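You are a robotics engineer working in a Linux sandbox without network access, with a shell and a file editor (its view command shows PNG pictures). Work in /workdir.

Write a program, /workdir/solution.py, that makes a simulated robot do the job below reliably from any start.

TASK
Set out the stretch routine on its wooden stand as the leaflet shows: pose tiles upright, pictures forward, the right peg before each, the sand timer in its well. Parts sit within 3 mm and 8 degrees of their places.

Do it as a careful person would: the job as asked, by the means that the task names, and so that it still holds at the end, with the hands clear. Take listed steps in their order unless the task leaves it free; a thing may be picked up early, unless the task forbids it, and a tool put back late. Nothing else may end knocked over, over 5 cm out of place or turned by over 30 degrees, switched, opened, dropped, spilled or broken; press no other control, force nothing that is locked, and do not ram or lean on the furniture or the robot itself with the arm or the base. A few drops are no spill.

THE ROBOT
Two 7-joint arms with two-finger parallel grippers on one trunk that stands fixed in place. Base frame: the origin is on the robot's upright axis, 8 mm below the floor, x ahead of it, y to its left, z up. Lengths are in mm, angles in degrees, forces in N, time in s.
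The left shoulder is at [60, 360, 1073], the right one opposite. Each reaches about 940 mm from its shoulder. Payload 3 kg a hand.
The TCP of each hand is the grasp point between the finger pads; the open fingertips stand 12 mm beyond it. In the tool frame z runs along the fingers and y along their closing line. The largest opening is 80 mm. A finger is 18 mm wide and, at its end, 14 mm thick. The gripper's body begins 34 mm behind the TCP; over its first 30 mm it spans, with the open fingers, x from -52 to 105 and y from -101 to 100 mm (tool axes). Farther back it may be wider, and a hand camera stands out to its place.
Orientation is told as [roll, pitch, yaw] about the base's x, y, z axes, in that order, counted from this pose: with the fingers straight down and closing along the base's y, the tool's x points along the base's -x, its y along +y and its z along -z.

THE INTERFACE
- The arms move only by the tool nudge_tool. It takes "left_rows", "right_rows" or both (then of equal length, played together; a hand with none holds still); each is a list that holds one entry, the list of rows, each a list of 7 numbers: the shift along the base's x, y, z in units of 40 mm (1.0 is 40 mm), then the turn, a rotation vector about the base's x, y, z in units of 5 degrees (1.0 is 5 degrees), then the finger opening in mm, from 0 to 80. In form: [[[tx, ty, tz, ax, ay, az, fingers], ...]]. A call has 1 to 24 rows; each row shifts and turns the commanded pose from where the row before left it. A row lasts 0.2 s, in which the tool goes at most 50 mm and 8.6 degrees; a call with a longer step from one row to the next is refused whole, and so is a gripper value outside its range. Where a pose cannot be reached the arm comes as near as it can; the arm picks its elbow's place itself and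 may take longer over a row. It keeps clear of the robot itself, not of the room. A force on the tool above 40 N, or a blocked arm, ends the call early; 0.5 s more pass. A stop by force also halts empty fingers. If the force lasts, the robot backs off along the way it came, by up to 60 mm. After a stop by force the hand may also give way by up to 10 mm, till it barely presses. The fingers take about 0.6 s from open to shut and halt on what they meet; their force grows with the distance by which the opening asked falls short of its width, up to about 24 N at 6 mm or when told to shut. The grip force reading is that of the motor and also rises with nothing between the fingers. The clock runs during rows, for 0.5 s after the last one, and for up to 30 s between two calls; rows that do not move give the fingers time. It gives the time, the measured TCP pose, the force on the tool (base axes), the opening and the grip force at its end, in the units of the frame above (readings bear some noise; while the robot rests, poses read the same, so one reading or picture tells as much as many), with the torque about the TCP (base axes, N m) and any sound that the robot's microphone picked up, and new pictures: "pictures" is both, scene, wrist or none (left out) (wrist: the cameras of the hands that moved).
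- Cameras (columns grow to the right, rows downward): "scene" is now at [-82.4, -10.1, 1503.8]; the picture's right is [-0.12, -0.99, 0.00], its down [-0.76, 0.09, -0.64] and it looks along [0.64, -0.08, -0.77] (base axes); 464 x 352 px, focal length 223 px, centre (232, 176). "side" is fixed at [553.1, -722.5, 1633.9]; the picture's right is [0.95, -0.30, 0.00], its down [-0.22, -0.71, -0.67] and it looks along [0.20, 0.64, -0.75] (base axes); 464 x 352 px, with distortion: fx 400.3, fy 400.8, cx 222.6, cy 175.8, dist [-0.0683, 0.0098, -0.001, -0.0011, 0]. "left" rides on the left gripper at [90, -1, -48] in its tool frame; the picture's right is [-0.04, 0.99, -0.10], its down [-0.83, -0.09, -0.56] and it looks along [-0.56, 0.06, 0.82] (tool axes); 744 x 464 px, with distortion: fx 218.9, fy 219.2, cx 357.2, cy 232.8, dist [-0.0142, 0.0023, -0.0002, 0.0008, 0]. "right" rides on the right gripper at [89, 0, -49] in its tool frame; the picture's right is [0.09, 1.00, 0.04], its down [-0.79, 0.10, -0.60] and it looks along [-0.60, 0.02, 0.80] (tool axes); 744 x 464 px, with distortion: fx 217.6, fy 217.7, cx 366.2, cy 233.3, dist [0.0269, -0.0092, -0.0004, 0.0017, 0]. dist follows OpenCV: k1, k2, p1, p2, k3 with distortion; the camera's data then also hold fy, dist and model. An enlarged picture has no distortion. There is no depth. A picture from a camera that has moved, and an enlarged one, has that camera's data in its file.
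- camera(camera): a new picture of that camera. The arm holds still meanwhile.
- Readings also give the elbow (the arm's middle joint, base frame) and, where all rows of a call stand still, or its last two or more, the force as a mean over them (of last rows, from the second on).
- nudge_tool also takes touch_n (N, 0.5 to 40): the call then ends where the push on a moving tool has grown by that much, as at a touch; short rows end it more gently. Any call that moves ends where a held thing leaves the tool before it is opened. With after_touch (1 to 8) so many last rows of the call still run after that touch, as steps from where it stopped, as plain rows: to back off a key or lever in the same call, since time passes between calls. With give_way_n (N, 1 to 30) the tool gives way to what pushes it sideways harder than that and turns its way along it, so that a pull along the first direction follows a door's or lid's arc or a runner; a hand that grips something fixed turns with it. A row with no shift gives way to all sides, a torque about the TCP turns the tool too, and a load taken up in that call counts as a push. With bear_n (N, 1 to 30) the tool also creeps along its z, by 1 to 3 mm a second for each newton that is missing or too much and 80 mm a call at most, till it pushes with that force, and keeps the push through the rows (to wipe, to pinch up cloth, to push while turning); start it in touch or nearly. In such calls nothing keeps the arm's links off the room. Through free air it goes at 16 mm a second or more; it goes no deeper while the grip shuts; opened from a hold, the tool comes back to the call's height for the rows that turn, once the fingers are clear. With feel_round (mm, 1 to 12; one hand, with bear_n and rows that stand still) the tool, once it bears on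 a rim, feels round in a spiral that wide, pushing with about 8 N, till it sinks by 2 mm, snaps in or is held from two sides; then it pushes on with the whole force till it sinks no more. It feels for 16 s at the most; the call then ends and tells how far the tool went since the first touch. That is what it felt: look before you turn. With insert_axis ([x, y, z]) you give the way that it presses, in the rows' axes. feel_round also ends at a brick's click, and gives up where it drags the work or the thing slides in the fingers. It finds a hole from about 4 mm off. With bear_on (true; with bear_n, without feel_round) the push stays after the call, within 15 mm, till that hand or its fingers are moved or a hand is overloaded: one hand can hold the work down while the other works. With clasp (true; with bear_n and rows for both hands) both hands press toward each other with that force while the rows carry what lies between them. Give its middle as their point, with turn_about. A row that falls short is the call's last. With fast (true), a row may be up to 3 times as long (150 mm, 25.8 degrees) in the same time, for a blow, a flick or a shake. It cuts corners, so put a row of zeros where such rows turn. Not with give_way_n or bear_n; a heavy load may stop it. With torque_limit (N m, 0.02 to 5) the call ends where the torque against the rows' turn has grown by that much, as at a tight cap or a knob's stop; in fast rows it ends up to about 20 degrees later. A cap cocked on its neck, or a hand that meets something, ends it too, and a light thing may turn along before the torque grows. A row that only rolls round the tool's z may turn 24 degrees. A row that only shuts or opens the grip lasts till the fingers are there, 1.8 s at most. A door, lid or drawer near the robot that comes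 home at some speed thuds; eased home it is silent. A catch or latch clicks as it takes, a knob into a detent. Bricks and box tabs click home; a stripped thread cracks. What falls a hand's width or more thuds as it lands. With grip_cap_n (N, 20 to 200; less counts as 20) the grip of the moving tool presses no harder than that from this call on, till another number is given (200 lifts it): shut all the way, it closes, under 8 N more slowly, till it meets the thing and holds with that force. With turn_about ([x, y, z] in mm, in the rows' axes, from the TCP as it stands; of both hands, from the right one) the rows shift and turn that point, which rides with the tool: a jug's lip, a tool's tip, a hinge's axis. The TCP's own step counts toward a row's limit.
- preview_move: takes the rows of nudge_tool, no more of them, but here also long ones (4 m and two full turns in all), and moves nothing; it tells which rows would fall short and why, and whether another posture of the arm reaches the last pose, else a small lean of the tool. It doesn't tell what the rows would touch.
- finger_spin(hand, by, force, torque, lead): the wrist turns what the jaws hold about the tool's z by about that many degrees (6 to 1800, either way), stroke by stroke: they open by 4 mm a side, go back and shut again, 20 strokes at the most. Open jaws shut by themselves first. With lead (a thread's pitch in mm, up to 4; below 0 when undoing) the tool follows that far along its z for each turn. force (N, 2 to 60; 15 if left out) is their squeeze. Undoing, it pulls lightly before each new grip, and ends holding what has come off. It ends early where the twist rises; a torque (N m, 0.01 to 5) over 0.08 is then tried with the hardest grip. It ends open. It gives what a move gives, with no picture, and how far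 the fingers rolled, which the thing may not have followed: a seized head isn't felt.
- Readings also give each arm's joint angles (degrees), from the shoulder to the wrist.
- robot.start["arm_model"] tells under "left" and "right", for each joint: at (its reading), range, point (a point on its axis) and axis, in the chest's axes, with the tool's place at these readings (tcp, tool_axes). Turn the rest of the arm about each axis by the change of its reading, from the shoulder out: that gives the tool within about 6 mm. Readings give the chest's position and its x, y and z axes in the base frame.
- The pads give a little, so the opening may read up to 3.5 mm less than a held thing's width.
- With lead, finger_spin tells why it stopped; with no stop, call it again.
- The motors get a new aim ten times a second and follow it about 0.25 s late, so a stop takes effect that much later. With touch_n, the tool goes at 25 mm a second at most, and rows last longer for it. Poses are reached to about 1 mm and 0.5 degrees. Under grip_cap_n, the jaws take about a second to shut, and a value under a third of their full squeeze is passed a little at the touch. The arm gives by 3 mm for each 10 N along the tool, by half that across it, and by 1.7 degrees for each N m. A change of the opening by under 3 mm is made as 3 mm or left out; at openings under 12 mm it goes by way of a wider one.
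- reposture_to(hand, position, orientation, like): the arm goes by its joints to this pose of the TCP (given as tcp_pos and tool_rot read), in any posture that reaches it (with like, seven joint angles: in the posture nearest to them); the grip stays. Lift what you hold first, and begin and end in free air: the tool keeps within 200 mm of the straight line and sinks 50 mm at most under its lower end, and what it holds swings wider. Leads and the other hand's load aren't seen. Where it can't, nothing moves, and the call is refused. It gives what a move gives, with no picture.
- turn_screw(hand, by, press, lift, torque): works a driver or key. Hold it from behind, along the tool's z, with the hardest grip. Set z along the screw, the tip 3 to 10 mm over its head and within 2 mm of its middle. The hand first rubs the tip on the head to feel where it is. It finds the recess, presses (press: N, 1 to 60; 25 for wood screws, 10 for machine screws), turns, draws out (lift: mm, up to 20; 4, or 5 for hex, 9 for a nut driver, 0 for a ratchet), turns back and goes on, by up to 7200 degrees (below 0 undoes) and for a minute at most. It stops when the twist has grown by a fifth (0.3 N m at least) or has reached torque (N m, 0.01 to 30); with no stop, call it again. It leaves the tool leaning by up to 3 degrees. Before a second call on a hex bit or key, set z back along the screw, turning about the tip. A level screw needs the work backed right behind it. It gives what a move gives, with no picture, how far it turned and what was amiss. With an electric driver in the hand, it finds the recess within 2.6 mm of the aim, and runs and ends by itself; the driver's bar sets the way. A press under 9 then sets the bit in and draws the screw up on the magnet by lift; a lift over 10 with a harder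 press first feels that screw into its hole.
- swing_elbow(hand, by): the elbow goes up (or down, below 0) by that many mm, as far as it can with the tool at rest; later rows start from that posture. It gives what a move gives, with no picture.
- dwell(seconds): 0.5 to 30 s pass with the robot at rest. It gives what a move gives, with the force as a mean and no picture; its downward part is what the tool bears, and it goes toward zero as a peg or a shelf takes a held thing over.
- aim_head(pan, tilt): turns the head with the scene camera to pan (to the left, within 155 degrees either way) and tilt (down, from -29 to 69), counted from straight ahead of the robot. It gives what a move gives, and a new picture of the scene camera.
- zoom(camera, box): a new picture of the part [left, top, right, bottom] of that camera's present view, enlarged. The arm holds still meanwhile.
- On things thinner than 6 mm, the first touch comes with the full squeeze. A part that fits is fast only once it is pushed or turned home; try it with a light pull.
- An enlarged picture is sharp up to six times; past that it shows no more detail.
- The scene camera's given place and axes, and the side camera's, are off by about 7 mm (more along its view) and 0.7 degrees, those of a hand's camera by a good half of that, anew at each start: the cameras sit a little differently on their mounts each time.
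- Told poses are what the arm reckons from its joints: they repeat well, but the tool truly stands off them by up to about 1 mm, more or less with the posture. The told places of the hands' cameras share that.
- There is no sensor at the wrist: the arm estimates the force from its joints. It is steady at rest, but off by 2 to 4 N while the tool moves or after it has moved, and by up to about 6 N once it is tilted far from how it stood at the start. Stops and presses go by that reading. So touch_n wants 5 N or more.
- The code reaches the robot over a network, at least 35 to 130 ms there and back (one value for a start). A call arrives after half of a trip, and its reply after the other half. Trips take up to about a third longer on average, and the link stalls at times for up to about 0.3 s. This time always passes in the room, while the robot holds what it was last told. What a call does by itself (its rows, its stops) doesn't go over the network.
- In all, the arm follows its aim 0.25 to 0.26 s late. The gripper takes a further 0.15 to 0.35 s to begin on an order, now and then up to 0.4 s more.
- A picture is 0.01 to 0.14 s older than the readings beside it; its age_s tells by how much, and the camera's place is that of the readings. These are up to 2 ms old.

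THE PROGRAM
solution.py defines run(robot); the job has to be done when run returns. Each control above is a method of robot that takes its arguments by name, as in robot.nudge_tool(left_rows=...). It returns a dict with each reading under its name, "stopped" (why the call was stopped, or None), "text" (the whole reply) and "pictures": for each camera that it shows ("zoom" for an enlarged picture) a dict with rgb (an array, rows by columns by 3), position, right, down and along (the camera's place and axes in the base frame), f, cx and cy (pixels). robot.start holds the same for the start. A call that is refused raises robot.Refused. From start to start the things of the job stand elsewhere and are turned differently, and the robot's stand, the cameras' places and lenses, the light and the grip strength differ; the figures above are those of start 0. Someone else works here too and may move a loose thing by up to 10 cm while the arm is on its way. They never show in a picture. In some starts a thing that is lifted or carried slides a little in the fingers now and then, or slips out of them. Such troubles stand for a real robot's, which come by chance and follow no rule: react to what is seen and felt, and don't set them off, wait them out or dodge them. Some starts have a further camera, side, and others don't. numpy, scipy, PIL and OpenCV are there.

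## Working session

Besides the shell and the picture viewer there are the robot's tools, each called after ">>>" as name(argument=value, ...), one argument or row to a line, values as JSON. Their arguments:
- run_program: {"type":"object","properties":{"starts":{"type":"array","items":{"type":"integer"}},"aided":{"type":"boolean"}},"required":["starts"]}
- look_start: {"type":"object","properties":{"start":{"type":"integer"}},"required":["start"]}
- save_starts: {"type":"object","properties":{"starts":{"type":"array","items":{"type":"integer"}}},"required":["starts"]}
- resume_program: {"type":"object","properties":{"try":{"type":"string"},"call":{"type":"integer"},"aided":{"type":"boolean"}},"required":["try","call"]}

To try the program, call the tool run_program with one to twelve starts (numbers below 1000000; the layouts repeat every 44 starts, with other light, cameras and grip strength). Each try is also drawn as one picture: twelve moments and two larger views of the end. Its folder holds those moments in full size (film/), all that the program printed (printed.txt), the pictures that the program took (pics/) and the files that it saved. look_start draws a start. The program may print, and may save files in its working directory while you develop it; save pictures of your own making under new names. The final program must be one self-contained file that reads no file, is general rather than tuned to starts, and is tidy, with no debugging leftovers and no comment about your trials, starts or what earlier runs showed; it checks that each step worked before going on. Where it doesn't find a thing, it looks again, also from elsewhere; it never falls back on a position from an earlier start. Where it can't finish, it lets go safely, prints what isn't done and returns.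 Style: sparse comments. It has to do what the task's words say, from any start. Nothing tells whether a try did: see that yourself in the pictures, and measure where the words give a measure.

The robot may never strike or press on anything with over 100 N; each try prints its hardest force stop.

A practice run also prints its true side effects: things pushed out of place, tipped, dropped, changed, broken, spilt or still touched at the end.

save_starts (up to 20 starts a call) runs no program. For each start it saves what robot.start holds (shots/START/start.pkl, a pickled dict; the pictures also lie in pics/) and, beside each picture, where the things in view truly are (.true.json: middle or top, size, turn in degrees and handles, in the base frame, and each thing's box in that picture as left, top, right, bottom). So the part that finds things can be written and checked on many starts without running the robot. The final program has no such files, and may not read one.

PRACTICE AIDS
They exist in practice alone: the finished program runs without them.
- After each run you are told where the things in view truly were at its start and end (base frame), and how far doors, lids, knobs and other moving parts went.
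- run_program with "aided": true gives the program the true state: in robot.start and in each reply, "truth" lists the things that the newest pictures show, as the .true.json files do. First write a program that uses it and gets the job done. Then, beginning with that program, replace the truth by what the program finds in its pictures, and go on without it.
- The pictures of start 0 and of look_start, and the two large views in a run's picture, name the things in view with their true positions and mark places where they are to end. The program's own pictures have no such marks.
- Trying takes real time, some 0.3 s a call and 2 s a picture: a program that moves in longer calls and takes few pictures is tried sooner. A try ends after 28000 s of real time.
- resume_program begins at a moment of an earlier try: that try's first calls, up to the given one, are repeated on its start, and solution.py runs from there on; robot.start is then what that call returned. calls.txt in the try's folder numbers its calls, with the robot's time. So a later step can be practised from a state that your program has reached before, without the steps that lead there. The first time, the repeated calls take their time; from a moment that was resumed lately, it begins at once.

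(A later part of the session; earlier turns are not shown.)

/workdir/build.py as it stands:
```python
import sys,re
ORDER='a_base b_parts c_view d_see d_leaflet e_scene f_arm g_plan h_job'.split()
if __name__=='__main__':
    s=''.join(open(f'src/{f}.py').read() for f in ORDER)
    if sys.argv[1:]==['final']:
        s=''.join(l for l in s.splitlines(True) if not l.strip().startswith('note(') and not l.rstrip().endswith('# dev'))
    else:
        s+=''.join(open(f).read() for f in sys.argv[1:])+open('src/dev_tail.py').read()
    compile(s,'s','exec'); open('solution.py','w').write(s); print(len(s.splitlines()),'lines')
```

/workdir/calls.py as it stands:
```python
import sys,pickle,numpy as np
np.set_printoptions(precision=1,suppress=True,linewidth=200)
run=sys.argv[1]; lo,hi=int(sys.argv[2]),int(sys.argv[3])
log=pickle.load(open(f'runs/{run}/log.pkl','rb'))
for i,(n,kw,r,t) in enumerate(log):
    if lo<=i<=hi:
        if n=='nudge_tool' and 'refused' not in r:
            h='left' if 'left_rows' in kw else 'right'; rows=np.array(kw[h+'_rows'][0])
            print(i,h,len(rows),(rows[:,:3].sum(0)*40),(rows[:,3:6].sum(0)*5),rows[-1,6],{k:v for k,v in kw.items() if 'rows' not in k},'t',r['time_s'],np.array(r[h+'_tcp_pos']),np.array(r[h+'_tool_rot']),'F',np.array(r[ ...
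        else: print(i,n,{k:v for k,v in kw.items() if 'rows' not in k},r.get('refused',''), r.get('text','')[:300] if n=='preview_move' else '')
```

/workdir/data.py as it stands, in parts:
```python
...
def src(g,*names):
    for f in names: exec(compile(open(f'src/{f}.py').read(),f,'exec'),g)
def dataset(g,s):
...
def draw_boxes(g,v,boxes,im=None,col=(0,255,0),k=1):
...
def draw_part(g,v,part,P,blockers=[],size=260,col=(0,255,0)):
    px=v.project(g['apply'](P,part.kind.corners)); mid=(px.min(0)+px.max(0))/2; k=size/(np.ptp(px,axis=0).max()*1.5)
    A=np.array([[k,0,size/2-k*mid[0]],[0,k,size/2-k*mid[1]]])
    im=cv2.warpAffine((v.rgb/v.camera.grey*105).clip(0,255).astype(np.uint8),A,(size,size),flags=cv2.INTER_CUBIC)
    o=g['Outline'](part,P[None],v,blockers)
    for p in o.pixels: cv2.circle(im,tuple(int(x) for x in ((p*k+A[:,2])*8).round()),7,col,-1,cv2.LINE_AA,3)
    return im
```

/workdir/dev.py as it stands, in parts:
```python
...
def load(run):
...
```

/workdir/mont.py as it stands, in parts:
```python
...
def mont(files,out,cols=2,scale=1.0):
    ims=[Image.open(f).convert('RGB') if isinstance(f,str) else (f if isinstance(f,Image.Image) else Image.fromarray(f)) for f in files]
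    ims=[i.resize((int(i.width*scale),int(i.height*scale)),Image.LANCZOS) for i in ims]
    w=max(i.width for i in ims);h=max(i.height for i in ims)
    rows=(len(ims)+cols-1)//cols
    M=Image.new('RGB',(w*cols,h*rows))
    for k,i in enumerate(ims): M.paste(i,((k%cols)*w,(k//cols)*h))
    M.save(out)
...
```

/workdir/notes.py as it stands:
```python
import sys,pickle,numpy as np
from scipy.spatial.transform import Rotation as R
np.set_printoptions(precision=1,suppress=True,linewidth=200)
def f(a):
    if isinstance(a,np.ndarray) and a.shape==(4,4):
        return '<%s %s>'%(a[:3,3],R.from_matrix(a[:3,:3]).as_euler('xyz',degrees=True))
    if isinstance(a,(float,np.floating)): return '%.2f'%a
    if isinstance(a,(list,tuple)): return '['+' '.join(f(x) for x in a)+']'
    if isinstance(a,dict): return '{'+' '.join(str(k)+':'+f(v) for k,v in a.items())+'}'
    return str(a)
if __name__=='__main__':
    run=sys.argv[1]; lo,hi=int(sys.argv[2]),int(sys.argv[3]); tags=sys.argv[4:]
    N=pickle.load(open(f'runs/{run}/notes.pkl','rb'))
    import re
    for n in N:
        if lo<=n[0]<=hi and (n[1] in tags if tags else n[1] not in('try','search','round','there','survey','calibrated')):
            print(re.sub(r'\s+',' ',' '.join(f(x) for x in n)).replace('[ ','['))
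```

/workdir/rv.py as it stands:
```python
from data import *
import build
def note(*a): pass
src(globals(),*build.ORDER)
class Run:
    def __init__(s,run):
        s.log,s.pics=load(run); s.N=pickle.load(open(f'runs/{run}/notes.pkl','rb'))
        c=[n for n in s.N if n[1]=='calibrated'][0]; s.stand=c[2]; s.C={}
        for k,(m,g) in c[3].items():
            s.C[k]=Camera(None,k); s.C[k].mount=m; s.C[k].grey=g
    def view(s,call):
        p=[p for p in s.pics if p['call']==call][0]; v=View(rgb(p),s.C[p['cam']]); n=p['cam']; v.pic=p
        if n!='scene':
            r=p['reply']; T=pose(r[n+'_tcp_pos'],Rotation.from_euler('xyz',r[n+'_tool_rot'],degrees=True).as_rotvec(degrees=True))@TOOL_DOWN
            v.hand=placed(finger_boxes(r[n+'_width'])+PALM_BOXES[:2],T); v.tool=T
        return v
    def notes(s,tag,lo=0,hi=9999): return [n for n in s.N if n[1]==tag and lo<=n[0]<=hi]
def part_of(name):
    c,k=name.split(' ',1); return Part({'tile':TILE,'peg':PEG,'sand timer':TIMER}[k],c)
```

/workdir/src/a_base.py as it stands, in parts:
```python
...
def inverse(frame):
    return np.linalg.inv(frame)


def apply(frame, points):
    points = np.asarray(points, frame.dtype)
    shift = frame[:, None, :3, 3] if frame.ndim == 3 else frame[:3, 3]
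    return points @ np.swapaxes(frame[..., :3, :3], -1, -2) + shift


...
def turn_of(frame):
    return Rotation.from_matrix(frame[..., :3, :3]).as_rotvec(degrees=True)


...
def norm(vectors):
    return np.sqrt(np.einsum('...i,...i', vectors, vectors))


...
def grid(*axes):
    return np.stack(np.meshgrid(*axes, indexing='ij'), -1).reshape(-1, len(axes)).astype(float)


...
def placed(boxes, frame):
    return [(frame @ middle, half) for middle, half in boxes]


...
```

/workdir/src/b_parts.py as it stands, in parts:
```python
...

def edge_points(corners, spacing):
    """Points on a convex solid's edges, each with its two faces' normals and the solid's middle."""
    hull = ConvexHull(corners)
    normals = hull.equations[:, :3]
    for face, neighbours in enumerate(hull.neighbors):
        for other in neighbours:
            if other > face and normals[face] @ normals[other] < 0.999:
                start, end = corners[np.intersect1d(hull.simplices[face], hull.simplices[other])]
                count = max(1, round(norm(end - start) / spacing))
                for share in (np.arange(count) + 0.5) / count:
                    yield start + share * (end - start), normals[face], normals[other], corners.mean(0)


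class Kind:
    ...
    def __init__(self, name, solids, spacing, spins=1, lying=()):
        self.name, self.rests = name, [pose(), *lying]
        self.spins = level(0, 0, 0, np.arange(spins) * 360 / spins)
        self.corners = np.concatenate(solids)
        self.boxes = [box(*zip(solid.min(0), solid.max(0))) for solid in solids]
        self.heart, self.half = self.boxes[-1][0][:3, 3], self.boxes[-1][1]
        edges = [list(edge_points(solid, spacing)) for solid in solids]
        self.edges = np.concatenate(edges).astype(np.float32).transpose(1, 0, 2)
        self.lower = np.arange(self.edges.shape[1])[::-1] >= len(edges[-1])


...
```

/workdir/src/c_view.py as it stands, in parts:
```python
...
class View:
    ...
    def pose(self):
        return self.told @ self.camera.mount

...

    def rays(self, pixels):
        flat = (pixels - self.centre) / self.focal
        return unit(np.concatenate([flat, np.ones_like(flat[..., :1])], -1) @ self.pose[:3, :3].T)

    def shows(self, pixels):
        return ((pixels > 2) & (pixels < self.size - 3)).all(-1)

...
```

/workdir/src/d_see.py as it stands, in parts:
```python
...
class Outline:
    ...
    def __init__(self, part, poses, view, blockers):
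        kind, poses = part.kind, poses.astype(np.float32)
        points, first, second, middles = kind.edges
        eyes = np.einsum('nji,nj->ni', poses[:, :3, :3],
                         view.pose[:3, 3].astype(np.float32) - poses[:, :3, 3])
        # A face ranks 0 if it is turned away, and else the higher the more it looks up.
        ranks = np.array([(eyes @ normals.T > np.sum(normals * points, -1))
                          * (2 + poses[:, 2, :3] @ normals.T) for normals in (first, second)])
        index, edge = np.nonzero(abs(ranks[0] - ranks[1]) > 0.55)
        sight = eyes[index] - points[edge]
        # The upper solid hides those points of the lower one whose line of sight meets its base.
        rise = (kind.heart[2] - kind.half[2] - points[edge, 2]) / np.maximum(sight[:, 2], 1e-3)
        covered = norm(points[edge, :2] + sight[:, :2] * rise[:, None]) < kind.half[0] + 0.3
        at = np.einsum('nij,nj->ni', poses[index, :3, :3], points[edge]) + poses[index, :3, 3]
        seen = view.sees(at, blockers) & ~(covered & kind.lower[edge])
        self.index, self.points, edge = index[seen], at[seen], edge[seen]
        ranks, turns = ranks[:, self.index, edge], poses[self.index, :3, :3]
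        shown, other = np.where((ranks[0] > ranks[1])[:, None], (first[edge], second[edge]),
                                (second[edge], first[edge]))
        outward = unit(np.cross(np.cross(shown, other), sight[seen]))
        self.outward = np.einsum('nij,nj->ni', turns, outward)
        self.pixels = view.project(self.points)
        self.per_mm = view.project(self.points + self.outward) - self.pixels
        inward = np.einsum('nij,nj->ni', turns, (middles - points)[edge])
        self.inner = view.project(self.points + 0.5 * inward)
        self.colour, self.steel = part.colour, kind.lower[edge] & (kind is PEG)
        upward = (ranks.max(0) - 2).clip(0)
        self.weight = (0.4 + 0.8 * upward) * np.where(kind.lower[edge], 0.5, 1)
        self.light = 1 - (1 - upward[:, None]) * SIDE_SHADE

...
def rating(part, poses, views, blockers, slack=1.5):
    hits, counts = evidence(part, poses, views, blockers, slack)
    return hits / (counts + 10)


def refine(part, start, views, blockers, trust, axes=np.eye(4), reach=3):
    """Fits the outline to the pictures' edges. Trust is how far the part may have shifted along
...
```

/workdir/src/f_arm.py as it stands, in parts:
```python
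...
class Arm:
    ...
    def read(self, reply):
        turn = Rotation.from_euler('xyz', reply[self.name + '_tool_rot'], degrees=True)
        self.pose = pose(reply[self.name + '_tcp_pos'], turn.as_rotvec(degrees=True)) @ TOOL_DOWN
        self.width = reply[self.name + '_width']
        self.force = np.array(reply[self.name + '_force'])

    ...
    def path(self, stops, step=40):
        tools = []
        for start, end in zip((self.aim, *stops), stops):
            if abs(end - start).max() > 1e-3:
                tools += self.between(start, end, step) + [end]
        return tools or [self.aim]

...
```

```bash
cd /workdir && cat > solution.py <<'E'
import numpy as np
np.set_printoptions(precision=1,suppress=True,linewidth=200)
def run(robot):
    def mv(*steps,**kw):
        r=robot.nudge_tool(right_rows=[[[*(np.array(s[:3])/40).tolist(),0,0,0,42] for s in steps]],**kw)
        print(r['time_s'],np.sum(steps,0),kw,np.array(r['right_tcp_pos'])-(674.3,8.8,907.9),r['right_tool_rot'],r['right_force'],(r['stopped'] or '')[:200])
        return r
    def tr():
        print([t for t in robot.camera(camera='right')['truth'] if 'kneel' in t['name'] or 'down dog' in t['name']])
    mv((0,0,-3),(0,0,-3),(0,0,-1))
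    r=mv((0,0,0),(0,0,0),bear_n=10,feel_round=6,insert_axis=[0,0,-1])
    print(r['text'].split('head pan')[1]); tr()
    here=np.array(r['right_tcp_pos'])
    for d in ((2,0),(-2,0),(0,2),(2,-2),(-3,3)):
        now=np.array(r['right_tcp_pos'])
        mv(*[(0,0,(901-now[2])/4)]*4,(here[0]+d[0]-now[0],here[1]+d[1]-now[1],0))
        r=mv((0,0,0),(0,0,0),bear_n=10,feel_round=6,insert_axis=[0,0,-1]); print(r['text'].split('head pan')[1][20:]); tr()
E
python - <<'E'
import pickle
log=pickle.load(open('runs/009_start4/log.pkl','rb'))
for i in (56,62,64,67):
    print([t for t in log[i][2].get('truth',[]) if 'cobra' in t['name']])
E
python calls.py 009_start4 57 66; python notes.py 009_start4 57 68 hold
```

```text
[{'name': 'cobra pose tile', 'centre': [811.0, -140.0, 843.0], 'size': [52.0, 8.0, 72.0], 'yaw': 96.0, 'tilt': 0, 'foot_top_z': [807.0, 879.0]}]
[{'name': 'cobra pose tile', 'centre': [800.0, 35.0, 867.0], 'size': [52.0, 8.0, 72.0], 'yaw': 96.0, 'tilt': 0, 'foot_top_z': [831.0, 903.0]}]
[{'name': 'cobra pose tile', 'centre': [802.0, 34.0, 873.0], 'size': [52.0, 8.0, 72.0], 'yaw': 96.0, 'tilt': 0, 'foot_top_z': [836.0, 909.0]}]
[{'name': 'cobra pose tile', 'centre': [801.0, 34.0, 850.0], 'size': [52.0, 8.0, 72.0], 'yaw': 96.0, 'tilt': 0, 'foot_top_z': [814.0, 886.0]}]
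57 right 4 [-0.6 -0.7 -8. ] [-0.  0.  0.] 63.0 {} t 118.6 [ 809.3 -139.6  897.2] [  -0.1   20.  -173.8] F [ 0.  -3.8  0.5] w 63.2  
58 right 10 [  0.1  -0.1 -28.2] [-0.  0.  0.] 63.0 {'touch_n': 8} t 121.2 [ 809.1 -139.2  869.2] [  -0.1   20.  -173.8] F [ 0.  -3.9  0. ] w 63.2  
59 right 2 [0. 0. 0.] [-0. -0.  0.] 42.0 {} t 122.6 [ 809.1 -139.2  869.3] [  -0.1   20.  -173.8] F [ 0.1 -3.9  0.1] w 51.9  
60 right 6 [ 0.  0. 22.] [ 0. -0.  0.] 42.0 {} t 124.4 [ 809.3 -139.3  891.1] [  -0.1   20.  -173.8] F [-0.6 -1.8 -1.7] w 51.1  
61 right 11 [-10.2 174.9  13.3] [ 0.  -0.  -0.4] 42.0 {} t 127.2 [798.7  35.4 903.9] [  -0.1   20.  -173.8] F [-0.3 -4.2 -0.7] w 51.1  
62 camera {'camera': 'right'}  
63 right 4 [ 1.  -0.4  5.4] [ 0.2 -0.2 -0. ] 42.0 {} t 128.9 [800.5  34.6 910.1] [  -0.1   20.  -174.3] F [ 0.2 -1.9 -0.5] w 51.1  
64 camera {'camera': 'right'}  
65 right 8 [-0.6 -0.4 -0.4] [ 0.4 -1.6  0.1] 42.0 {} t 131.4 [799.8  34.  909. ] [  -0.5   21.6 -174.5] F [ 1.  -2.6 -1.1] w 51.1  
66 right 8 [ -0.1   0.1 -21.9] [-0.  -0.1  0.1] 42.0 {'touch_n': 12} t 133.6 [799.4  34.1 887.3] [  -0.4   21.8 -174.1] F [ 0.  -2.9  0. ] w 51.1  
62 hold pink tile <[798.7 35.1 827.8] [0.1 -0.2 -173.8]> <[800. 35.6 840.8] [-0. -0. -173.7]> 0.46 [-6. 0. 12. 0. -2. 0.]
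64 hold pink tile <[799.1 34.3 834.3] [0.3 -1.8 -174.3]> <[800.5 34.3 834. ] [0.1 -0.2 -174.3]> 0.56 [0. 0. 0. 0. -2. 0.]
67 hold pink tile <[800.2 34.4 809.3] [-0. 1.3 -174.1]> <[800.3 34.4 811.5] [0.1 0. -174. ]> 0.48 [-4.5 0. 3. 0. 0. 0. ]
```

>>> resume_program(
  try="009_start9",
  call=287,
  aided=true,
)

```text
start 9: the program ran to its end; ended at 597 s after 18 calls; force stops 0; side effects: rt tall kneeling is still touched; picture: runs/011_start9/film.png
truly, at the start (base frame, mm): cobra pose tile middle [598.0, -235.0, 853.0], turned -94.0 degrees; left twist pose tile middle [698.0, 263.0, 853.0], turned -94.0 degrees; right twist pose tile middle [722.0, -244.0, 853.0], turned -94.0 degrees; half plank pose tile middle [574.0, 272.0, 853.0], turned -94.0 degrees; child pose tile middle [660.0, -240.0, 853.0], turned -94.0 degrees; down dog pose tile middle [760.0, 258.0, 853.0], turned -94.0 degrees; tall kneeling pose tile middle [636.0, 268.0, 853.0], turned -94.0 degrees; side bend pose tile middle [537.0, -230.0, 853.0], turned -94.0 degrees; breath peg middle [551.0, 126.0, 835.0], turned -94.0 degrees; breath peg middle [545.0, 43.0, 835.0], turned -94.0 degrees; breath peg middle [536.0, -83.0, 835.0], turned -94.0 degrees; breath peg middle [556.0, 210.0, 831.0], turned 163.0 degrees; breath peg middle [539.0, -41.0, 835.0], turned -94.0 degrees; breath peg middle [532.0, -125.0, 835.0], turned -94.0 degrees; breath peg middle [548.0, 85.0, 835.0], turned -94.0 degrees; breath peg middle [579.0, 0.0, 821.0], turned 84.0 degrees
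truly, at the end (base frame, mm): cobra pose tile middle [761.0, 150.0, 886.0], turned -94.0 degrees; left twist pose tile middle [755.0, 77.0, 886.0], turned -94.0 degrees; right twist pose tile middle [749.0, 3.0, 886.0], turned -94.0 degrees; half plank pose tile middle [744.0, -71.0, 886.0], turned -94.0 degrees; child pose tile middle [697.0, 154.0, 858.0], turned -94.0 degrees; down dog pose tile middle [691.0, 81.0, 858.0], turned -94.0 degrees; tall kneeling pose tile middle [671.0, 11.0, 873.0], turned -96.0 degrees; side bend pose tile middle [537.0, -230.0, 853.0], turned -94.0 degrees; breath peg middle [551.0, 127.0, 835.0], turned -94.0 degrees; breath peg middle [545.0, 43.0, 835.0], turned -94.0 degrees; breath peg middle [536.0, -83.0, 835.0], turned -94.0 degrees; breath peg middle [556.0, 210.0, 831.0], turned 163.0 degrees; breath peg middle [539.0, -41.0, 835.0], turned -94.0 degrees; breath peg middle [533.0, -125.0, 835.0], turned -94.0 degrees; breath peg middle [548.0, 85.0, 835.0], turned -94.0 degrees; breath peg middle [579.0, 0.0, 821.0], turned 84.0 degrees
 [-1.2, -1.5, 1.3] 
520.6 [0 0 0] {'bear_n': 10, 'feel_round': 6, 'insert_axis': [0, 0, -1]} [  3.6  -1.5 -25.3] [0.0, 50.8, 174.8] [-3.6, 0.4, 11.2] 

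[{'name': 'down dog pose tile', 'centre': [691.0, 82.0, 858.0], 'size': [52.0, 8.0, 72.0], 'yaw': -94.0, 'tilt': 0, 'foot_top_z': [822.0, 894.0]}, {'name': 'tall kneeling pose tile', 'centre': [688.0, 7.0, 858.0], 'size': [52.0, 8.0, 72.0], 'yaw': -94.0, 'tilt': 4, 'foot_top_z': [822.0, 894.0]}]
522.2 [-7.8  1.3 18.4] {} [ -1.7  -1.9 -11. ] [0.1, 50.8, 174.8] [1.4, -0.3, 3.1] 
540.4 [0 0 0] {'bear_n': 10, 'feel_round': 6, 'insert_axis': [0, 0, -1]} [  3.2  -0.8 -28.1] [0.1, 50.6, 174.9] [-4.5, -2.9, 10.0] 

[{'name': 'down dog pose tile', 'centre': [691.0, 81.0, 858.0], 'size': [52.0, 8.0, 72.0], 'yaw': -94.0, 'tilt': 0, 'foot_top_z': [822.0, 894.0]}, {'name': 'tall kneeling pose tile', 'centre': [688.0, 7.0, 858.0], 'size': [52.0, 8.0, 72.0], 'yaw': -94.0, 'tilt': 4, 'foot_top_z': [822.0, 894.0]}]
542.1 [-5.4  2.6 21.2] {} [ -1.4   1.5 -10.3] [0.4, 50.4, 174.8] [-0.6, 0.0, 0.4] 
559.3 [0 0 0] {'bear_n': 10, 'feel_round': 6, 'insert_axis': [0, 0, -1]} [ -5.2  -6.1 -13.7] [-0.3, 50.8, 172.2] [1.7, -2.2, 9.2] 

[{'name': 'down dog pose tile', 'centre': [691.0, 82.0, 858.0], 'size': [52.0, 8.0, 72.0], 'yaw': -94.0, 'tilt': 0, 'foot_top_z': [822.0, 894.0]}, {'name': 'tall kneeling pose tile', 'centre': [678.0, 2.0, 874.0], 'size': [52.0, 8.0, 72.0], 'yaw': -97.0, 'tilt': 6, 'foot_top_z': [838.0, 910.0]}]
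561.0 [5.  3.9 6.8] {} [ -1.6  -2.8 -11.4] [0.5, 50.4, 172.9] [-0.2, -1.6, 1.0] 
578.1 [0 0 0] {'bear_n': 10, 'feel_round': 6, 'insert_axis': [0, 0, -1]} [  1.1  -4.2 -15.6] [-1.7, 51.2, 172.8] [1.3, 7.6, 9.2] 

[{'name': 'down dog pose tile', 'centre': [691.0, 81.0, 858.0], 'size': [52.0, 8.0, 72.0], 'yaw': -94.0, 'tilt': 0, 'foot_top_z': [822.0, 894.0]}, {'name': 'tall kneeling pose tile', 'centre': [684.0, 4.0, 874.0], 'size': [52.0, 8.0, 72.0], 'yaw': -95.0, 'tilt': 7, 'foot_top_z': [837.0, 910.0]}]
579.8 [-6.3  7.   8.7] {} [ -4.7  -3.  -11.8] [-0.7, 50.7, 173.0] [-0.3, -0.4, 0.6] 
597.2 [0 0 0] {'bear_n': 10, 'feel_round': 6, 'insert_axis': [0, 0, -1]} [ -8.5   2.1 -17.9] [-0.4, 50.8, 173.1] [-1.5, -3.5, 8.5] 

[{'name': 'down dog pose tile', 'centre': [691.0, 81.0, 858.0], 'size': [52.0, 8.0, 72.0], 'yaw': -94.0, 'tilt': 0, 'foot_top_z': [822.0, 894.0]}, {'name': 'tall kneeling pose tile', 'centre': [671.0, 11.0, 873.0], 'size': [52.0, 8.0, 72.0], 'yaw': -96.0, 'tilt': 18, 'foot_top_z': [837.0, 908.0]}]
```

```bash
cd /workdir && cat > tmp/t3.py <<'E'
import sys; sys.path.insert(0,'.')
from rv import *
ims=[]
for run in sys.argv[1:]:
  R=Run(run); print(run)
  for n in R.N:
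    if n[1]=='gripped': first=None; k=0
    if n[1]=='hold':
        k+=1
        if k>3: continue
        v=R.view(n[0]); p=part_of(n[2])
        if first is None: first=inverse(v.tool)@n[4]
        P=v.tool@first; blockers=placed(STAND.boxes,R.stand)
        slides = grid(np.arange(-6, 7, 1.5), [0], np.arange(-9, 13, 1.5), [0], np.arange(-32, 33, 2), [0])
        poses = v.tool @ pose(slides[:, :3], slides[:, 3:]) @ first
        sc=rating(p,poses,[v],blockers,slack=1)
        down=pose(grid([0],[0],np.arange(4,-15,-2)))@P
        print(n[0],n[2],'kin %.2f best %.2f'%(rating(p,P[None],[v],blockers,slack=1)[0],sc.max()),slides[sc.argmax()][[0,2,4]],rating(p,down,[v],blockers,slack=1))
        if k==1: ims.append(draw_part(globals(),v,p,P,blockers,size=300))
mont(ims,'tmp/a.png',5)
E
python tmp/t3.py 009_start9 009_start4
```

```text
009_start9
61 pink tile kin 0.39 best 0.70 [-4.5  3.   0. ] [0.26 0.3  0.39 0.51 0.27 0.24 0.33 0.32 0.19 0.16]
63 pink tile kin 0.43 best 0.67 [-3.  3.  0.] [0.29 0.29 0.43 0.61 0.4  0.25 0.34 0.33 0.26 0.2 ]
67 pink tile kin 0.42 best 0.63 [-3.  3.  2.] [0.22 0.29 0.42 0.57 0.3  0.28 0.37 0.35 0.23 0.18]
78 orange tile kin 0.79 best 0.80 [-3.   1.5  2. ] [0.56 0.67 0.79 0.73 0.7  0.68 0.68 0.71 0.7  0.69]
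80 orange tile kin 0.71 best 0.76 [  1.5   9.  -24. ] [0.53 0.58 0.71 0.7  0.63 0.63 0.61 0.63 0.66 0.65]
83 orange tile kin 0.65 best 0.66 [-4.5  3.   0. ] [0.44 0.53 0.65 0.59 0.56 0.56 0.56 0.54 0.55 0.5 ]
96 yellow tile kin 0.70 best 0.72 [-1.5  1.5 -2. ] [0.43 0.52 0.7  0.68 0.64 0.63 0.6  0.57 0.56 0.51]
98 yellow tile kin 0.71 best 0.73 [0.  1.5 0. ] [0.45 0.54 0.71 0.71 0.65 0.64 0.63 0.57 0.54 0.48]
101 yellow tile kin 0.64 best 0.68 [  3.    4.5 -14. ] [0.35 0.47 0.64 0.66 0.59 0.61 0.58 0.54 0.57 0.5 ]
112 green tile kin 0.63 best 0.81 [ 0.  -1.5 -8. ] [0.57 0.61 0.63 0.63 0.62 0.6  0.55 0.53 0.5  0.41]
114 green tile kin 0.69 best 0.81 [ 0.  -1.5 -8. ] [0.6  0.64 0.69 0.7  0.71 0.7  0.66 0.65 0.65 0.62]
117 green tile kin 0.76 best 0.80 [ 0.  -1.5 -8. ] [0.7  0.73 0.76 0.77 0.77 0.73 0.68 0.67 0.67 0.66]
137 teal tile kin 0.28 best 0.69 [ 0.  0. -6.] [0.14 0.18 0.28 0.5  0.32 0.21 0.25 0.29 0.24 0.14]
139 teal tile kin 0.38 best 0.65 [-4.5  3.   2. ] [0.13 0.21 0.38 0.56 0.48 0.34 0.36 0.46 0.4  0.34]
141 teal tile kin 0.37 best 0.63 [ 0.  0. -8.] [0.12 0.18 0.37 0.5  0.26 0.22 0.28 0.31 0.24 0.16]
162 blue tile kin 0.48 best 0.67 [-3.   1.5 -4. ] [0.17 0.26 0.48 0.52 0.31 0.18 0.22 0.24 0.29 0.28]
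165 blue tile kin 0.39 best 0.56 [ -6.   -1.5 -32. ] [0.14 0.19 0.39 0.41 0.21 0.13 0.14 0.14 0.18 0.18]
167 blue tile kin 0.44 best 0.60 [-1.5  0.  -8. ] [0.18 0.26 0.44 0.45 0.31 0.22 0.2  0.16 0.19 0.22]
199 blue tile kin 0.61 best 0.82 [ 0.  -1.5 -8. ] [0.57 0.62 0.61 0.61 0.6  0.55 0.51 0.49 0.44 0.39]
201 blue tile kin 0.61 best 0.81 [ 0.  -1.5 -8. ] [0.56 0.61 0.61 0.61 0.61 0.58 0.54 0.57 0.6  0.61]
204 blue tile kin 0.61 best 0.81 [ 0.  -1.5 -8. ] [0.56 0.61 0.61 0.66 0.66 0.63 0.59 0.6  0.6  0.6 ]
268 blue tile kin 0.76 best 0.81 [ 1.5  7.5 14. ] [0.42 0.66 0.76 0.76 0.76 0.69 0.64 0.49 0.43 0.4 ]
270 blue tile kin 0.77 best 0.77 [ 1.5  7.5 14. ] [0.42 0.7  0.77 0.77 0.77 0.69 0.64 0.47 0.4  0.38]
273 blue tile kin 0.76 best 0.79 [ 1.5  7.5 14. ] [0.41 0.69 0.76 0.77 0.76 0.67 0.61 0.49 0.42 0.4 ]
284 purple tile kin 0.63 best 0.81 [ 1.5 -1.5 -8. ] [0.39 0.53 0.63 0.63 0.62 0.59 0.54 0.51 0.5  0.47]
286 purple tile kin 0.61 best 0.80 [ 1.5 -1.5 -8. ] [0.56 0.61 0.61 0.6  0.6  0.58 0.53 0.57 0.58 0.57]
289 purple tile kin 0.61 best 0.80 [ 1.5 -1.5 -8. ] [0.55 0.6  0.61 0.62 0.65 0.63 0.58 0.58 0.58 0.59]
009_start4
62 pink tile kin 0.15 best 0.57 [-6. 12. -2.] [0.16 0.15 0.15 0.15 0.15 0.25 0.24 0.31 0.51 0.41]
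64 pink tile kin 0.17 best 0.58 [-6. 12. -2.] [0.2  0.16 0.17 0.16 0.16 0.26 0.25 0.31 0.51 0.44]
67 pink tile kin 0.09 best 0.49 [-6. 12. -6.] [0.07 0.08 0.09 0.08 0.09 0.21 0.15 0.2  0.45 0.43]
148 orange tile kin 0.74 best 0.74 [-1.5  1.5  0. ] [0.25 0.38 0.74 0.62 0.48 0.47 0.36 0.32 0.36 0.36]
150 orange tile kin 0.74 best 0.74 [-1.5  1.5  0. ] [0.31 0.38 0.74 0.67 0.51 0.46 0.4  0.37 0.46 0.43]
153 orange tile kin 0.73 best 0.74 [ 0.  0. -6.] [0.34 0.39 0.73 0.69 0.49 0.5  0.43 0.39 0.42 0.43]
166 orange tile kin 0.77 best 0.79 [-4.5  1.5  2. ] [0.44 0.51 0.77 0.68 0.53 0.49 0.54 0.57 0.56 0.48]
168 orange tile kin 0.76 best 0.79 [-3.   1.5  0. ] [0.41 0.49 0.76 0.74 0.59 0.47 0.54 0.57 0.57 0.54]
171 orange tile kin 0.75 best 0.77 [-3.   1.5  2. ] [0.34 0.44 0.75 0.67 0.47 0.52 0.58 0.62 0.59 0.55]
185 yellow tile kin 0.55 best 0.64 [-6.  3.  0.] [0.26 0.35 0.55 0.47 0.38 0.42 0.37 0.37 0.34 0.34]
187 yellow tile kin 0.43 best 0.52 [-3.  0. -8.] [0.14 0.24 0.43 0.35 0.3  0.36 0.31 0.29 0.24 0.23]
190 yellow tile kin 0.43 best 0.48 [-3.   1.5  2. ] [0.14 0.24 0.43 0.33 0.27 0.31 0.28 0.25 0.22 0.18]
201 yellow tile kin 0.57 best 0.73 [  0.   -1.5 -12. ] [0.45 0.56 0.57 0.56 0.53 0.49 0.44 0.35 0.32 0.26]
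203 yellow tile kin 0.59 best 0.73 [  0.   -1.5 -12. ] [0.52 0.58 0.59 0.59 0.56 0.56 0.56 0.53 0.53 0.53]
205 yellow tile kin 0.55 best 0.72 [  1.5  -3.  -12. ] [0.44 0.52 0.55 0.58 0.56 0.56 0.56 0.54 0.53 0.52]
```

View /workdir/tmp/a.png

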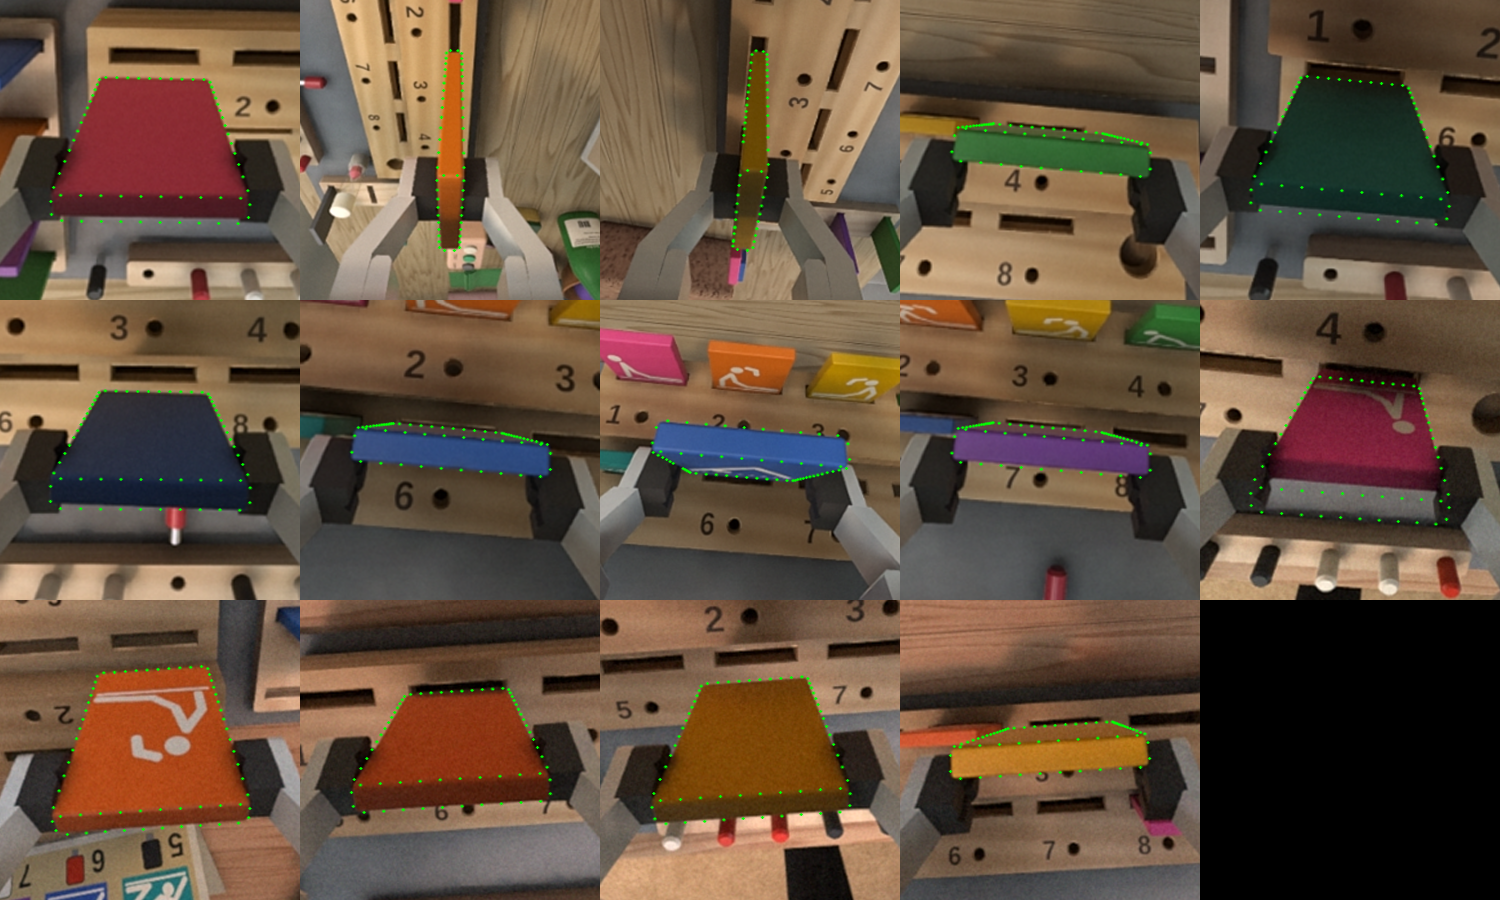

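```bash
cd /workdir && python - <<'E'
import pickle
log=pickle.load(open('runs/009_start4/log.pkl','rb'))
for i in (73,95):
    print(log[i][2]['text'].split('head pan')[1], log[i][2]['stopped'], [k for k in log[i][2]][-6:])
E
cat tmp/t_plan.py
```

```text
, tilt: [0.0, 40.1] None ["left joints allow a turn about the tool's z of", 'chest position', 'chest axes', 'head pan, tilt', 'truth', 'pictures']
, tilt: [0.0, 40.1] None ["left joints allow a turn about the tool's z of", 'chest position', 'chest axes', 'head pan, tilt', 'truth', 'pictures']
import sys; sys.path.insert(0,'.')
from data import *
from truth import things
import time
src(globals(),'a_base','b_parts','c_view','d_see','d_leaflet','e_scene','f_arm','g_plan')
def note(*a): pass
inv={v:k for k,v in NAMES.items()}
TIM={0:(-53.8,-162.9),1:(-57,-167.5),2:(-37.5,-139.5),3:(-70.5,-129.5),4:(-59,-184),5:(-37.5,-140.6),6:(-70,-179),7:(-68,-155),8:(-38,-169),9:(-38,-170)}
class R: pass
def setup(s):
    r=R(); r.start=pickle.load(open(f'shots/{s}/start.pkl','rb')); T=things(s)
    arms=[Arm(r,n) for n in ('left','right')]
    q,z,*_=kit_from_truth(T); S=level(*q[:2],z,np.degrees(q[2])); sc=Scene(S)
    for t in T:
        if 'tile' in t['name']: sc.parts.append(Part(TILE,inv[t['name'][:-10]],level(*t['centre'],t['yaw']+90)@pose((0,0,-36))))
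        elif 'peg' in t['name']:
            c=t['centre']
            if t['tilt']<5: P=level(*c)@pose((0,0,-17))
            elif t['tilt']<95: P=level(*c[:2],z+7,yaw_of(S)+10)@pose(turn=(0,90,0))@pose((0,0,-17))
            else: P=level(*c[:2],z+7,180)@pose(turn=(0,105,0))@pose((0,0,-17))
            sc.parts.append(Part(PEG,'',P))
    for p,c in zip([p for p in sc.parts if p.kind is PEG],np.random.default_rng(s).permutation(list('rwwbbrwr'))): p.colour=c
    sc.parts.append(Part(TIMER,'white',S@pose((*TIM[s%10],0))))
    return sc,arms
if __name__=='__main__':
  for s in map(int,sys.argv[2:]):
    sc,arms=setup(s); pl=Planner(sc,arms); t0=time.time()
    tiles=list(zip(sc.sockets[TILE],TILE_COLOURS,range(1,9))); pegs=list(zip(sc.sockets[PEG],'rwwbbrwr',range(1,9))); tim=[(sc.sockets[TIMER][0],'white',0)]
    goals=eval(sys.argv[1]); done=set(); out=[]
    while goals:
        opts=[]
        for g in goals:
            ms=[m for m in (pl.plan(p,g[0]) for p in sc.parts if p.kind is g[0].kind and p.colour==g[1] and p not in done) if m]
            if ms: opts.append((min(ms,key=lambda m:m.cost),g))
            if ms and opts[-1][0].cost<6: break
        if not opts: out.append('STUCK '+str([(g[0].kind.name,g[2]) for g in goals])); break
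        m,g=min(opts,key=lambda o:o[0].cost); goals.remove(g); done.add(m.part)
        out.append(f"{m.part.kind.name[0]}{g[2]}{'L' if m.part.pose[2,2]<.9 else ''}:{m.cost:.1f}"); m.part.pose=g[0].pose
    print(s,round(time.time()-t0),*out,flush=True)
```

```bash
cd /workdir && cat > ed.py <<'E'
def sub(f,a,b):
    f=f'src/{f}.py'; s=open(f).read()
    assert s.count(a)==1,(f,s.count(a),a[:60])
    open(f,'w').write(s.replace(a,b))
def block(f,a,z,b):
    """replace from a up to (not including) z"""
    f=f'src/{f}.py'; s=open(f).read()
    assert s.count(a)==1,(f,s.count(a),a[:60])
    i=s.index(a); j=s.index(z,i+1) if z else len(s)
    open(f,'w').write(s[:i]+b+s[j:])
E
python - <<'E'
from ed import *
sub('b_parts','def edge_points(corners, spacing):','def edge_points(corners, spacing, least):')
sub('b_parts','count = max(1, round(','count = max(least, round(')
sub('b_parts','edge_points(solid, spacing))','edge_points(solid, spacing, 1 if spins > 1 else 4))')
sub('d_see','''        # A face ranks 0 if it is turned away, and else the higher the more it looks up.
        ranks = np.array([(eyes @ normals.T > np.sum(normals * points, -1))
''','''        # A face ranks 0 if it is turned away, and else the higher the more it looks up.
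        # A tile's face mirrors its surroundings at a grazing angle, so that counts as turned away.
        grazing = norm(eyes - kind.heart)[:, None] * (0.17 if kind is TILE else 0)
        ranks = np.array([(eyes @ normals.T > np.sum(normals * points, -1) + grazing)
''')
block('c_view','    def rays(','    def shows(','')
E
cat > tmp/t3.py <<'E'
import sys; sys.path.insert(0,'.')
from rv import *
ims=[]
for run in sys.argv[1:]:
  R=Run(run); print(run)
  for n in R.N:
    if n[1]=='gripped': first=None; k=0
    if n[1]=='hold':
        k+=1
        if k>3: continue
        v=R.view(n[0]); p=part_of(n[2]); blockers=placed(STAND.boxes,R.stand)
        if first is None:
            A=refine(p,n[4],[v],blockers,(1.5,1.5,1.5,.3,.3,.3),reach=2); first=inverse(v.tool)@A
            print('bias',apply(A,(0,0,60))-apply(n[4],(0,0,60)),turn_of(A@inverse(n[4])))
        P=v.tool@first
        slides = grid(np.arange(-6, 7, 1.5), [0], np.arange(-9, 13, 1.5), [0], np.arange(-32, 33, 2), [0])
        poses = v.tool @ pose(slides[:, :3], slides[:, 3:]) @ first
        sc=rating(p,poses,[v],blockers,slack=1)
        down=pose(grid([0],[0],np.arange(4,-15,-2)))@P
        A=refine(p,P,[v],blockers,(1.5,1.5,1.5,.3,.3,.3),reach=2)
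        print(n[0],n[2],'kin %.2f best %.2f'%(rating(p,P[None],[v],blockers,slack=1)[0],sc.max()),slides[sc.argmax()][[0,2,4]],rating(p,down,[v],blockers,slack=1),apply(A,(0,0,60))-apply(P,(0,0,60)))
E
python tmp/t3.py 009_start9 009_start4 | sed 's/  */ /g'
```

```text
009_start9
bias [-0.59 0.21 -1.59] [0. 0.04 0.02]
61 pink tile kin 0.61 best 0.70 [-3. 1.5 0. ] [0.24 0.43 0.61 0.49 0.3 0.36 0.39 0.31 0.23 0.2 ] [-0.11 0.02 -0.24]
63 pink tile kin 0.64 best 0.67 [-1.5 1.5 0. ] [0.23 0.4 0.64 0.59 0.33 0.33 0.38 0.36 0.27 0.23] [ 0.27 -0.12 -0.3 ]
67 pink tile kin 0.61 best 0.64 [-1.5 1.5 2. ] [0.21 0.42 0.61 0.53 0.29 0.38 0.39 0.32 0.23 0.22] [0.22 0.05 0.22]
bias [-0.08 -1.7 -0.88] [ 0.11 -0.09 0.03]
78 orange tile kin 0.81 best 0.81 [-1.5 1.5 0. ] [0.58 0.66 0.81 0.72 0.64 0.64 0.63 0.67 0.69 0.64] [-0.03 -0.54 -0.32]
80 orange tile kin 0.72 best 0.75 [ 4.5 7.5 -24. ] [0.55 0.6 0.72 0.7 0.6 0.6 0.62 0.59 0.65 0.62] [-0.3 -0.8 -0.53]
83 orange tile kin 0.69 best 0.69 [-4.5 3. -2. ] [0.46 0.5 0.69 0.59 0.51 0.51 0.47 0.51 0.55 0.49] [-0.06 0.37 -0.24]
bias [ 0.45 0.53 -0.29] [-0.07 -0.17 -0.02]
96 yellow tile kin 0.71 best 0.73 [0. 1.5 0. ] [0.45 0.58 0.71 0.69 0.57 0.55 0.52 0.48 0.47 0.42] [-0. 0.13 -0.08]
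98 yellow tile kin 0.72 best 0.74 [-1.5 1.5 0. ] [0.47 0.6 0.72 0.69 0.58 0.58 0.57 0.5 0.49 0.45] [-0.09 0.38 -0.3 ]
101 yellow tile kin 0.69 best 0.70 [3. 0. 0.] [0.42 0.53 0.69 0.66 0.6 0.55 0.55 0.47 0.48 0.46] [-0.05 0.32 -0.29]
bias [-0.21 -0.04 -0.79] [-0. -0.01 -0.02]
112 green tile kin 0.76 best 0.76 [ 0. 0. -2.] [0.66 0.75 0.76 0.76 0.74 0.67 0.61 0.58 0.61 0.51] [-0.03 -0.03 -0.26]
114 green tile kin 0.76 best 0.76 [ 0. 0. -2.] [0.67 0.73 0.76 0.76 0.74 0.65 0.56 0.54 0.53 0.51] [-0.03 0.28 -0.43]
117 green tile kin 0.75 best 0.76 [ 0. 0. -4.] [0.66 0.74 0.75 0.75 0.72 0.62 0.55 0.55 0.55 0.54] [ 0.47 0.3 -0.28]
bias [-0.5 -0.03 -1.91] [-0.02 0.07 -0.03]
137 teal tile kin 0.59 best 0.69 [-1.5 0. -4. ] [0.18 0.32 0.59 0.51 0.27 0.3 0.34 0.32 0.22 0.17] [-0.1 0. -0.29]
139 teal tile kin 0.63 best 0.67 [-3. 1.5 2. ] [0.22 0.42 0.63 0.57 0.36 0.36 0.45 0.44 0.36 0.3 ] [-0.02 -0.09 0.19]
141 teal tile kin 0.57 best 0.65 [-1.5 0. -4. ] [0.2 0.31 0.57 0.44 0.28 0.3 0.36 0.31 0.2 0.19] [-0.08 0.35 0.05]
bias [-0.74 0.43 -1.28] [-0.11 0.11 -0.07]
162 blue tile kin 0.56 best 0.70 [ 0. 0. -4.] [0.25 0.37 0.56 0.58 0.36 0.23 0.25 0.29 0.32 0.31] [-0.08 0.01 -0.29]
165 blue tile kin 0.43 best 0.65 [ -3. -1.5 -26. ] [0.15 0.28 0.43 0.45 0.25 0.14 0.14 0.16 0.18 0.17] [ 0.06 0.12 -0.5 ]
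167 blue tile kin 0.52 best 0.68 [ -3. -1.5 -24. ] [0.23 0.32 0.52 0.5 0.34 0.25 0.21 0.2 0.22 0.23] [-0.17 -0.37 -0.5 ]
bias [ 0.14 0.16 -0.58] [-0. 0. -0.]
199 blue tile kin 0.76 best 0.76 [0. 0. 0.] [0.72 0.76 0.76 0.76 0.74 0.62 0.56 0.53 0.48 0.39] [-0.02 -0. -0.16]
201 blue tile kin 0.76 best 0.76 [ 1.5 -1.5 -2. ] [0.74 0.76 0.76 0.76 0.73 0.65 0.59 0.59 0.61 0.61] [-0.02 -0.23 -0.55]
204 blue tile kin 0.77 best 0.77 [ 1.5 -1.5 -2. ] [0.76 0.77 0.77 0.76 0.73 0.65 0.58 0.59 0.6 0.59] [-0.02 -0.2 -0.38]
bias [ 0. 0.13 -1.27] [ 0. 0. -0.01]
268 blue tile kin 0.73 best 0.74 [1.5 0. 2. ] [0.33 0.72 0.73 0.73 0.68 0.55 0.4 0.28 0.24 0.23] [ 0.04 -0.02 -0.2 ]
270 blue tile kin 0.74 best 0.74 [1.5 0. 2. ] [0.47 0.73 0.74 0.74 0.63 0.52 0.38 0.27 0.25 0.23] [-0.03 -0.16 0.03]
273 blue tile kin 0.75 best 0.75 [ 0. -1.5 -2. ] [0.56 0.72 0.75 0.75 0.69 0.55 0.43 0.33 0.3 0.3 ] [-0.02 0.21 -0.09]
bias [ 0.14 0.03 -1.26] [ 0. -0. 0.01]
284 purple tile kin 0.76 best 0.76 [ 0. 0. -2.] [0.6 0.76 0.76 0.76 0.73 0.63 0.58 0.56 0.52 0.42] [-0.04 -0.01 -0.38]
286 purple tile kin 0.76 best 0.76 [ 0. 0. -2.] [0.69 0.76 0.76 0.76 0.74 0.63 0.59 0.59 0.59 0.53] [ 0.12 0.02 -0.46]
289 purple tile kin 0.76 best 0.76 [ 1.5 -1.5 -4. ] [0.7 0.76 0.76 0.76 0.73 0.58 0.58 0.6 0.6 0.57] [ 0.04 0.17 -0.22]
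009_start4
bias [-0.79 -0.27 -1.7 ] [-0.03 0.04 0.01]
62 pink tile kin 0.15 best 0.59 [-6. 12. 0.] [0.15 0.15 0.15 0.16 0.22 0.25 0.3 0.53 0.52 0.38] [-0.12 0.01 -0.63]
64 pink tile kin 0.16 best 0.59 [-6. 12. -2.] [0.17 0.16 0.16 0.17 0.17 0.24 0.3 0.45 0.54 0.35] [-0.18 0.28 -2.22]
67 pink tile kin 0.09 best 0.51 [-6. 12. -4.] [0.08 0.09 0.09 0.1 0.1 0.16 0.17 0.25 0.47 0.41] [-0.88 0.16 -0.99]
bias [ 0.59 0.17 -0.55] [0.07 0.13 0.02]
148 orange tile kin 0.76 best 0.76 [0. 0. 0.] [0.24 0.39 0.76 0.62 0.56 0.52 0.38 0.38 0.4 0.38] [ 0.11 -0.01 -0.06]
150 orange tile kin 0.76 best 0.76 [0. 0. 0.] [0.29 0.4 0.76 0.66 0.56 0.49 0.41 0.42 0.51 0.44] [ 0.05 -0.25 -0.25]
153 orange tile kin 0.76 best 0.76 [ 0. 0. -6.] [0.34 0.43 0.76 0.68 0.54 0.53 0.47 0.47 0.48 0.42] [ 0.09 -0.25 -0.08]
bias [-1.06 0.01 -1.48] [ 0. -0.07 0.04]
166 orange tile kin 0.80 best 0.80 [0. 0. 0.] [0.44 0.56 0.8 0.73 0.57 0.56 0.56 0.59 0.59 0.52] [-0.16 -0.01 -0.25]
168 orange tile kin 0.80 best 0.80 [0. 0. 0.] [0.39 0.54 0.8 0.76 0.59 0.48 0.55 0.58 0.59 0.59] [ 0.2 0.48 -0.24]
171 orange tile kin 0.79 best 0.79 [0. 0. 0.] [0.34 0.52 0.79 0.72 0.47 0.53 0.61 0.61 0.64 0.58] [-0.06 0.13 -0.07]
bias [-1.19 0.01 -1.25] [-0.02 0.11 0.01]
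185 yellow tile kin 0.63 best 0.65 [ 0. 0. -2.] [0.3 0.4 0.63 0.5 0.4 0.47 0.42 0.42 0.38 0.38] [-0.1 0. -0.17]
187 yellow tile kin 0.49 best 0.52 [-6. 1.5 -6. ] [0.21 0.33 0.49 0.37 0.36 0.4 0.36 0.31 0.3 0.3 ] [-0.31 0.16 0.21]
190 yellow tile kin 0.47 best 0.48 [-3. 1.5 4. ] [0.16 0.28 0.47 0.35 0.29 0.34 0.28 0.24 0.23 0.21] [-0.22 -0.08 0.01]
bias [-0.02 0.2 -1.01] [-0.01 -0.01 -0.01]
201 yellow tile kin 0.66 best 0.67 [ 1.5 -1.5 -4. ] [0.53 0.64 0.66 0.65 0.58 0.53 0.42 0.34 0.28 0.2 ] [-0.04 0.03 -0.24]
203 yellow tile kin 0.65 best 0.67 [ 0. 0. -4.] [0.59 0.66 0.65 0.64 0.57 0.57 0.54 0.49 0.47 0.47] [ 0.15 0.39 -0.2 ]
205 yellow tile kin 0.65 best 0.67 [ 3. -4.5 -18. ] [0.6 0.66 0.65 0.64 0.58 0.56 0.55 0.53 0.51 0.47] [ 0.03 0.14 -0.23]
```

```bash
cd /workdir && python - <<'E'
import pickle,numpy as np
for run in ('009_start9','009_start4'):
    N=[n for n in pickle.load(open(f'runs/{run}/notes.pkl','rb')) if n[1]=='there']
    print(run,len(N),sum(n[4]>10 for n in N))
    for n in N:
        if n[3]<0.42*(n[4]-5): print(n[0],n[2],'%.1f %.1f %.2f'%(n[3],n[4],n[3]/(n[4]-5)))
E
```

```text
009_start9 153 71
72 white sand timer 3.3 14.6 0.34
193 white sand timer 2.1 12.6 0.28
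009_start4 85 37
56 black peg 4.6 28.9 0.19
140 red peg 0.0 14.7 0.00
```

```bash
cd /workdir && cat > tmp/t4.py <<'E'
import sys; sys.path.insert(0,'.')
from rv import *
ims=[]
for run,c in (('009_start9',72),('009_start9',193),('009_start4',56),('009_start4',140)):
    R=Run(run); v=R.view(c); S=R.notes('survey',0,c)[-1][2]
    B=[b for n,P in S if ('peg' in n or 'timer' in n) for b in placed(part_of(n).kind.boxes,P)]
    ims.append(draw_boxes(globals(),v,B))
mont(ims,'tmp/a.png',2)
E
python tmp/t4.py
```

```text
(no output)
```

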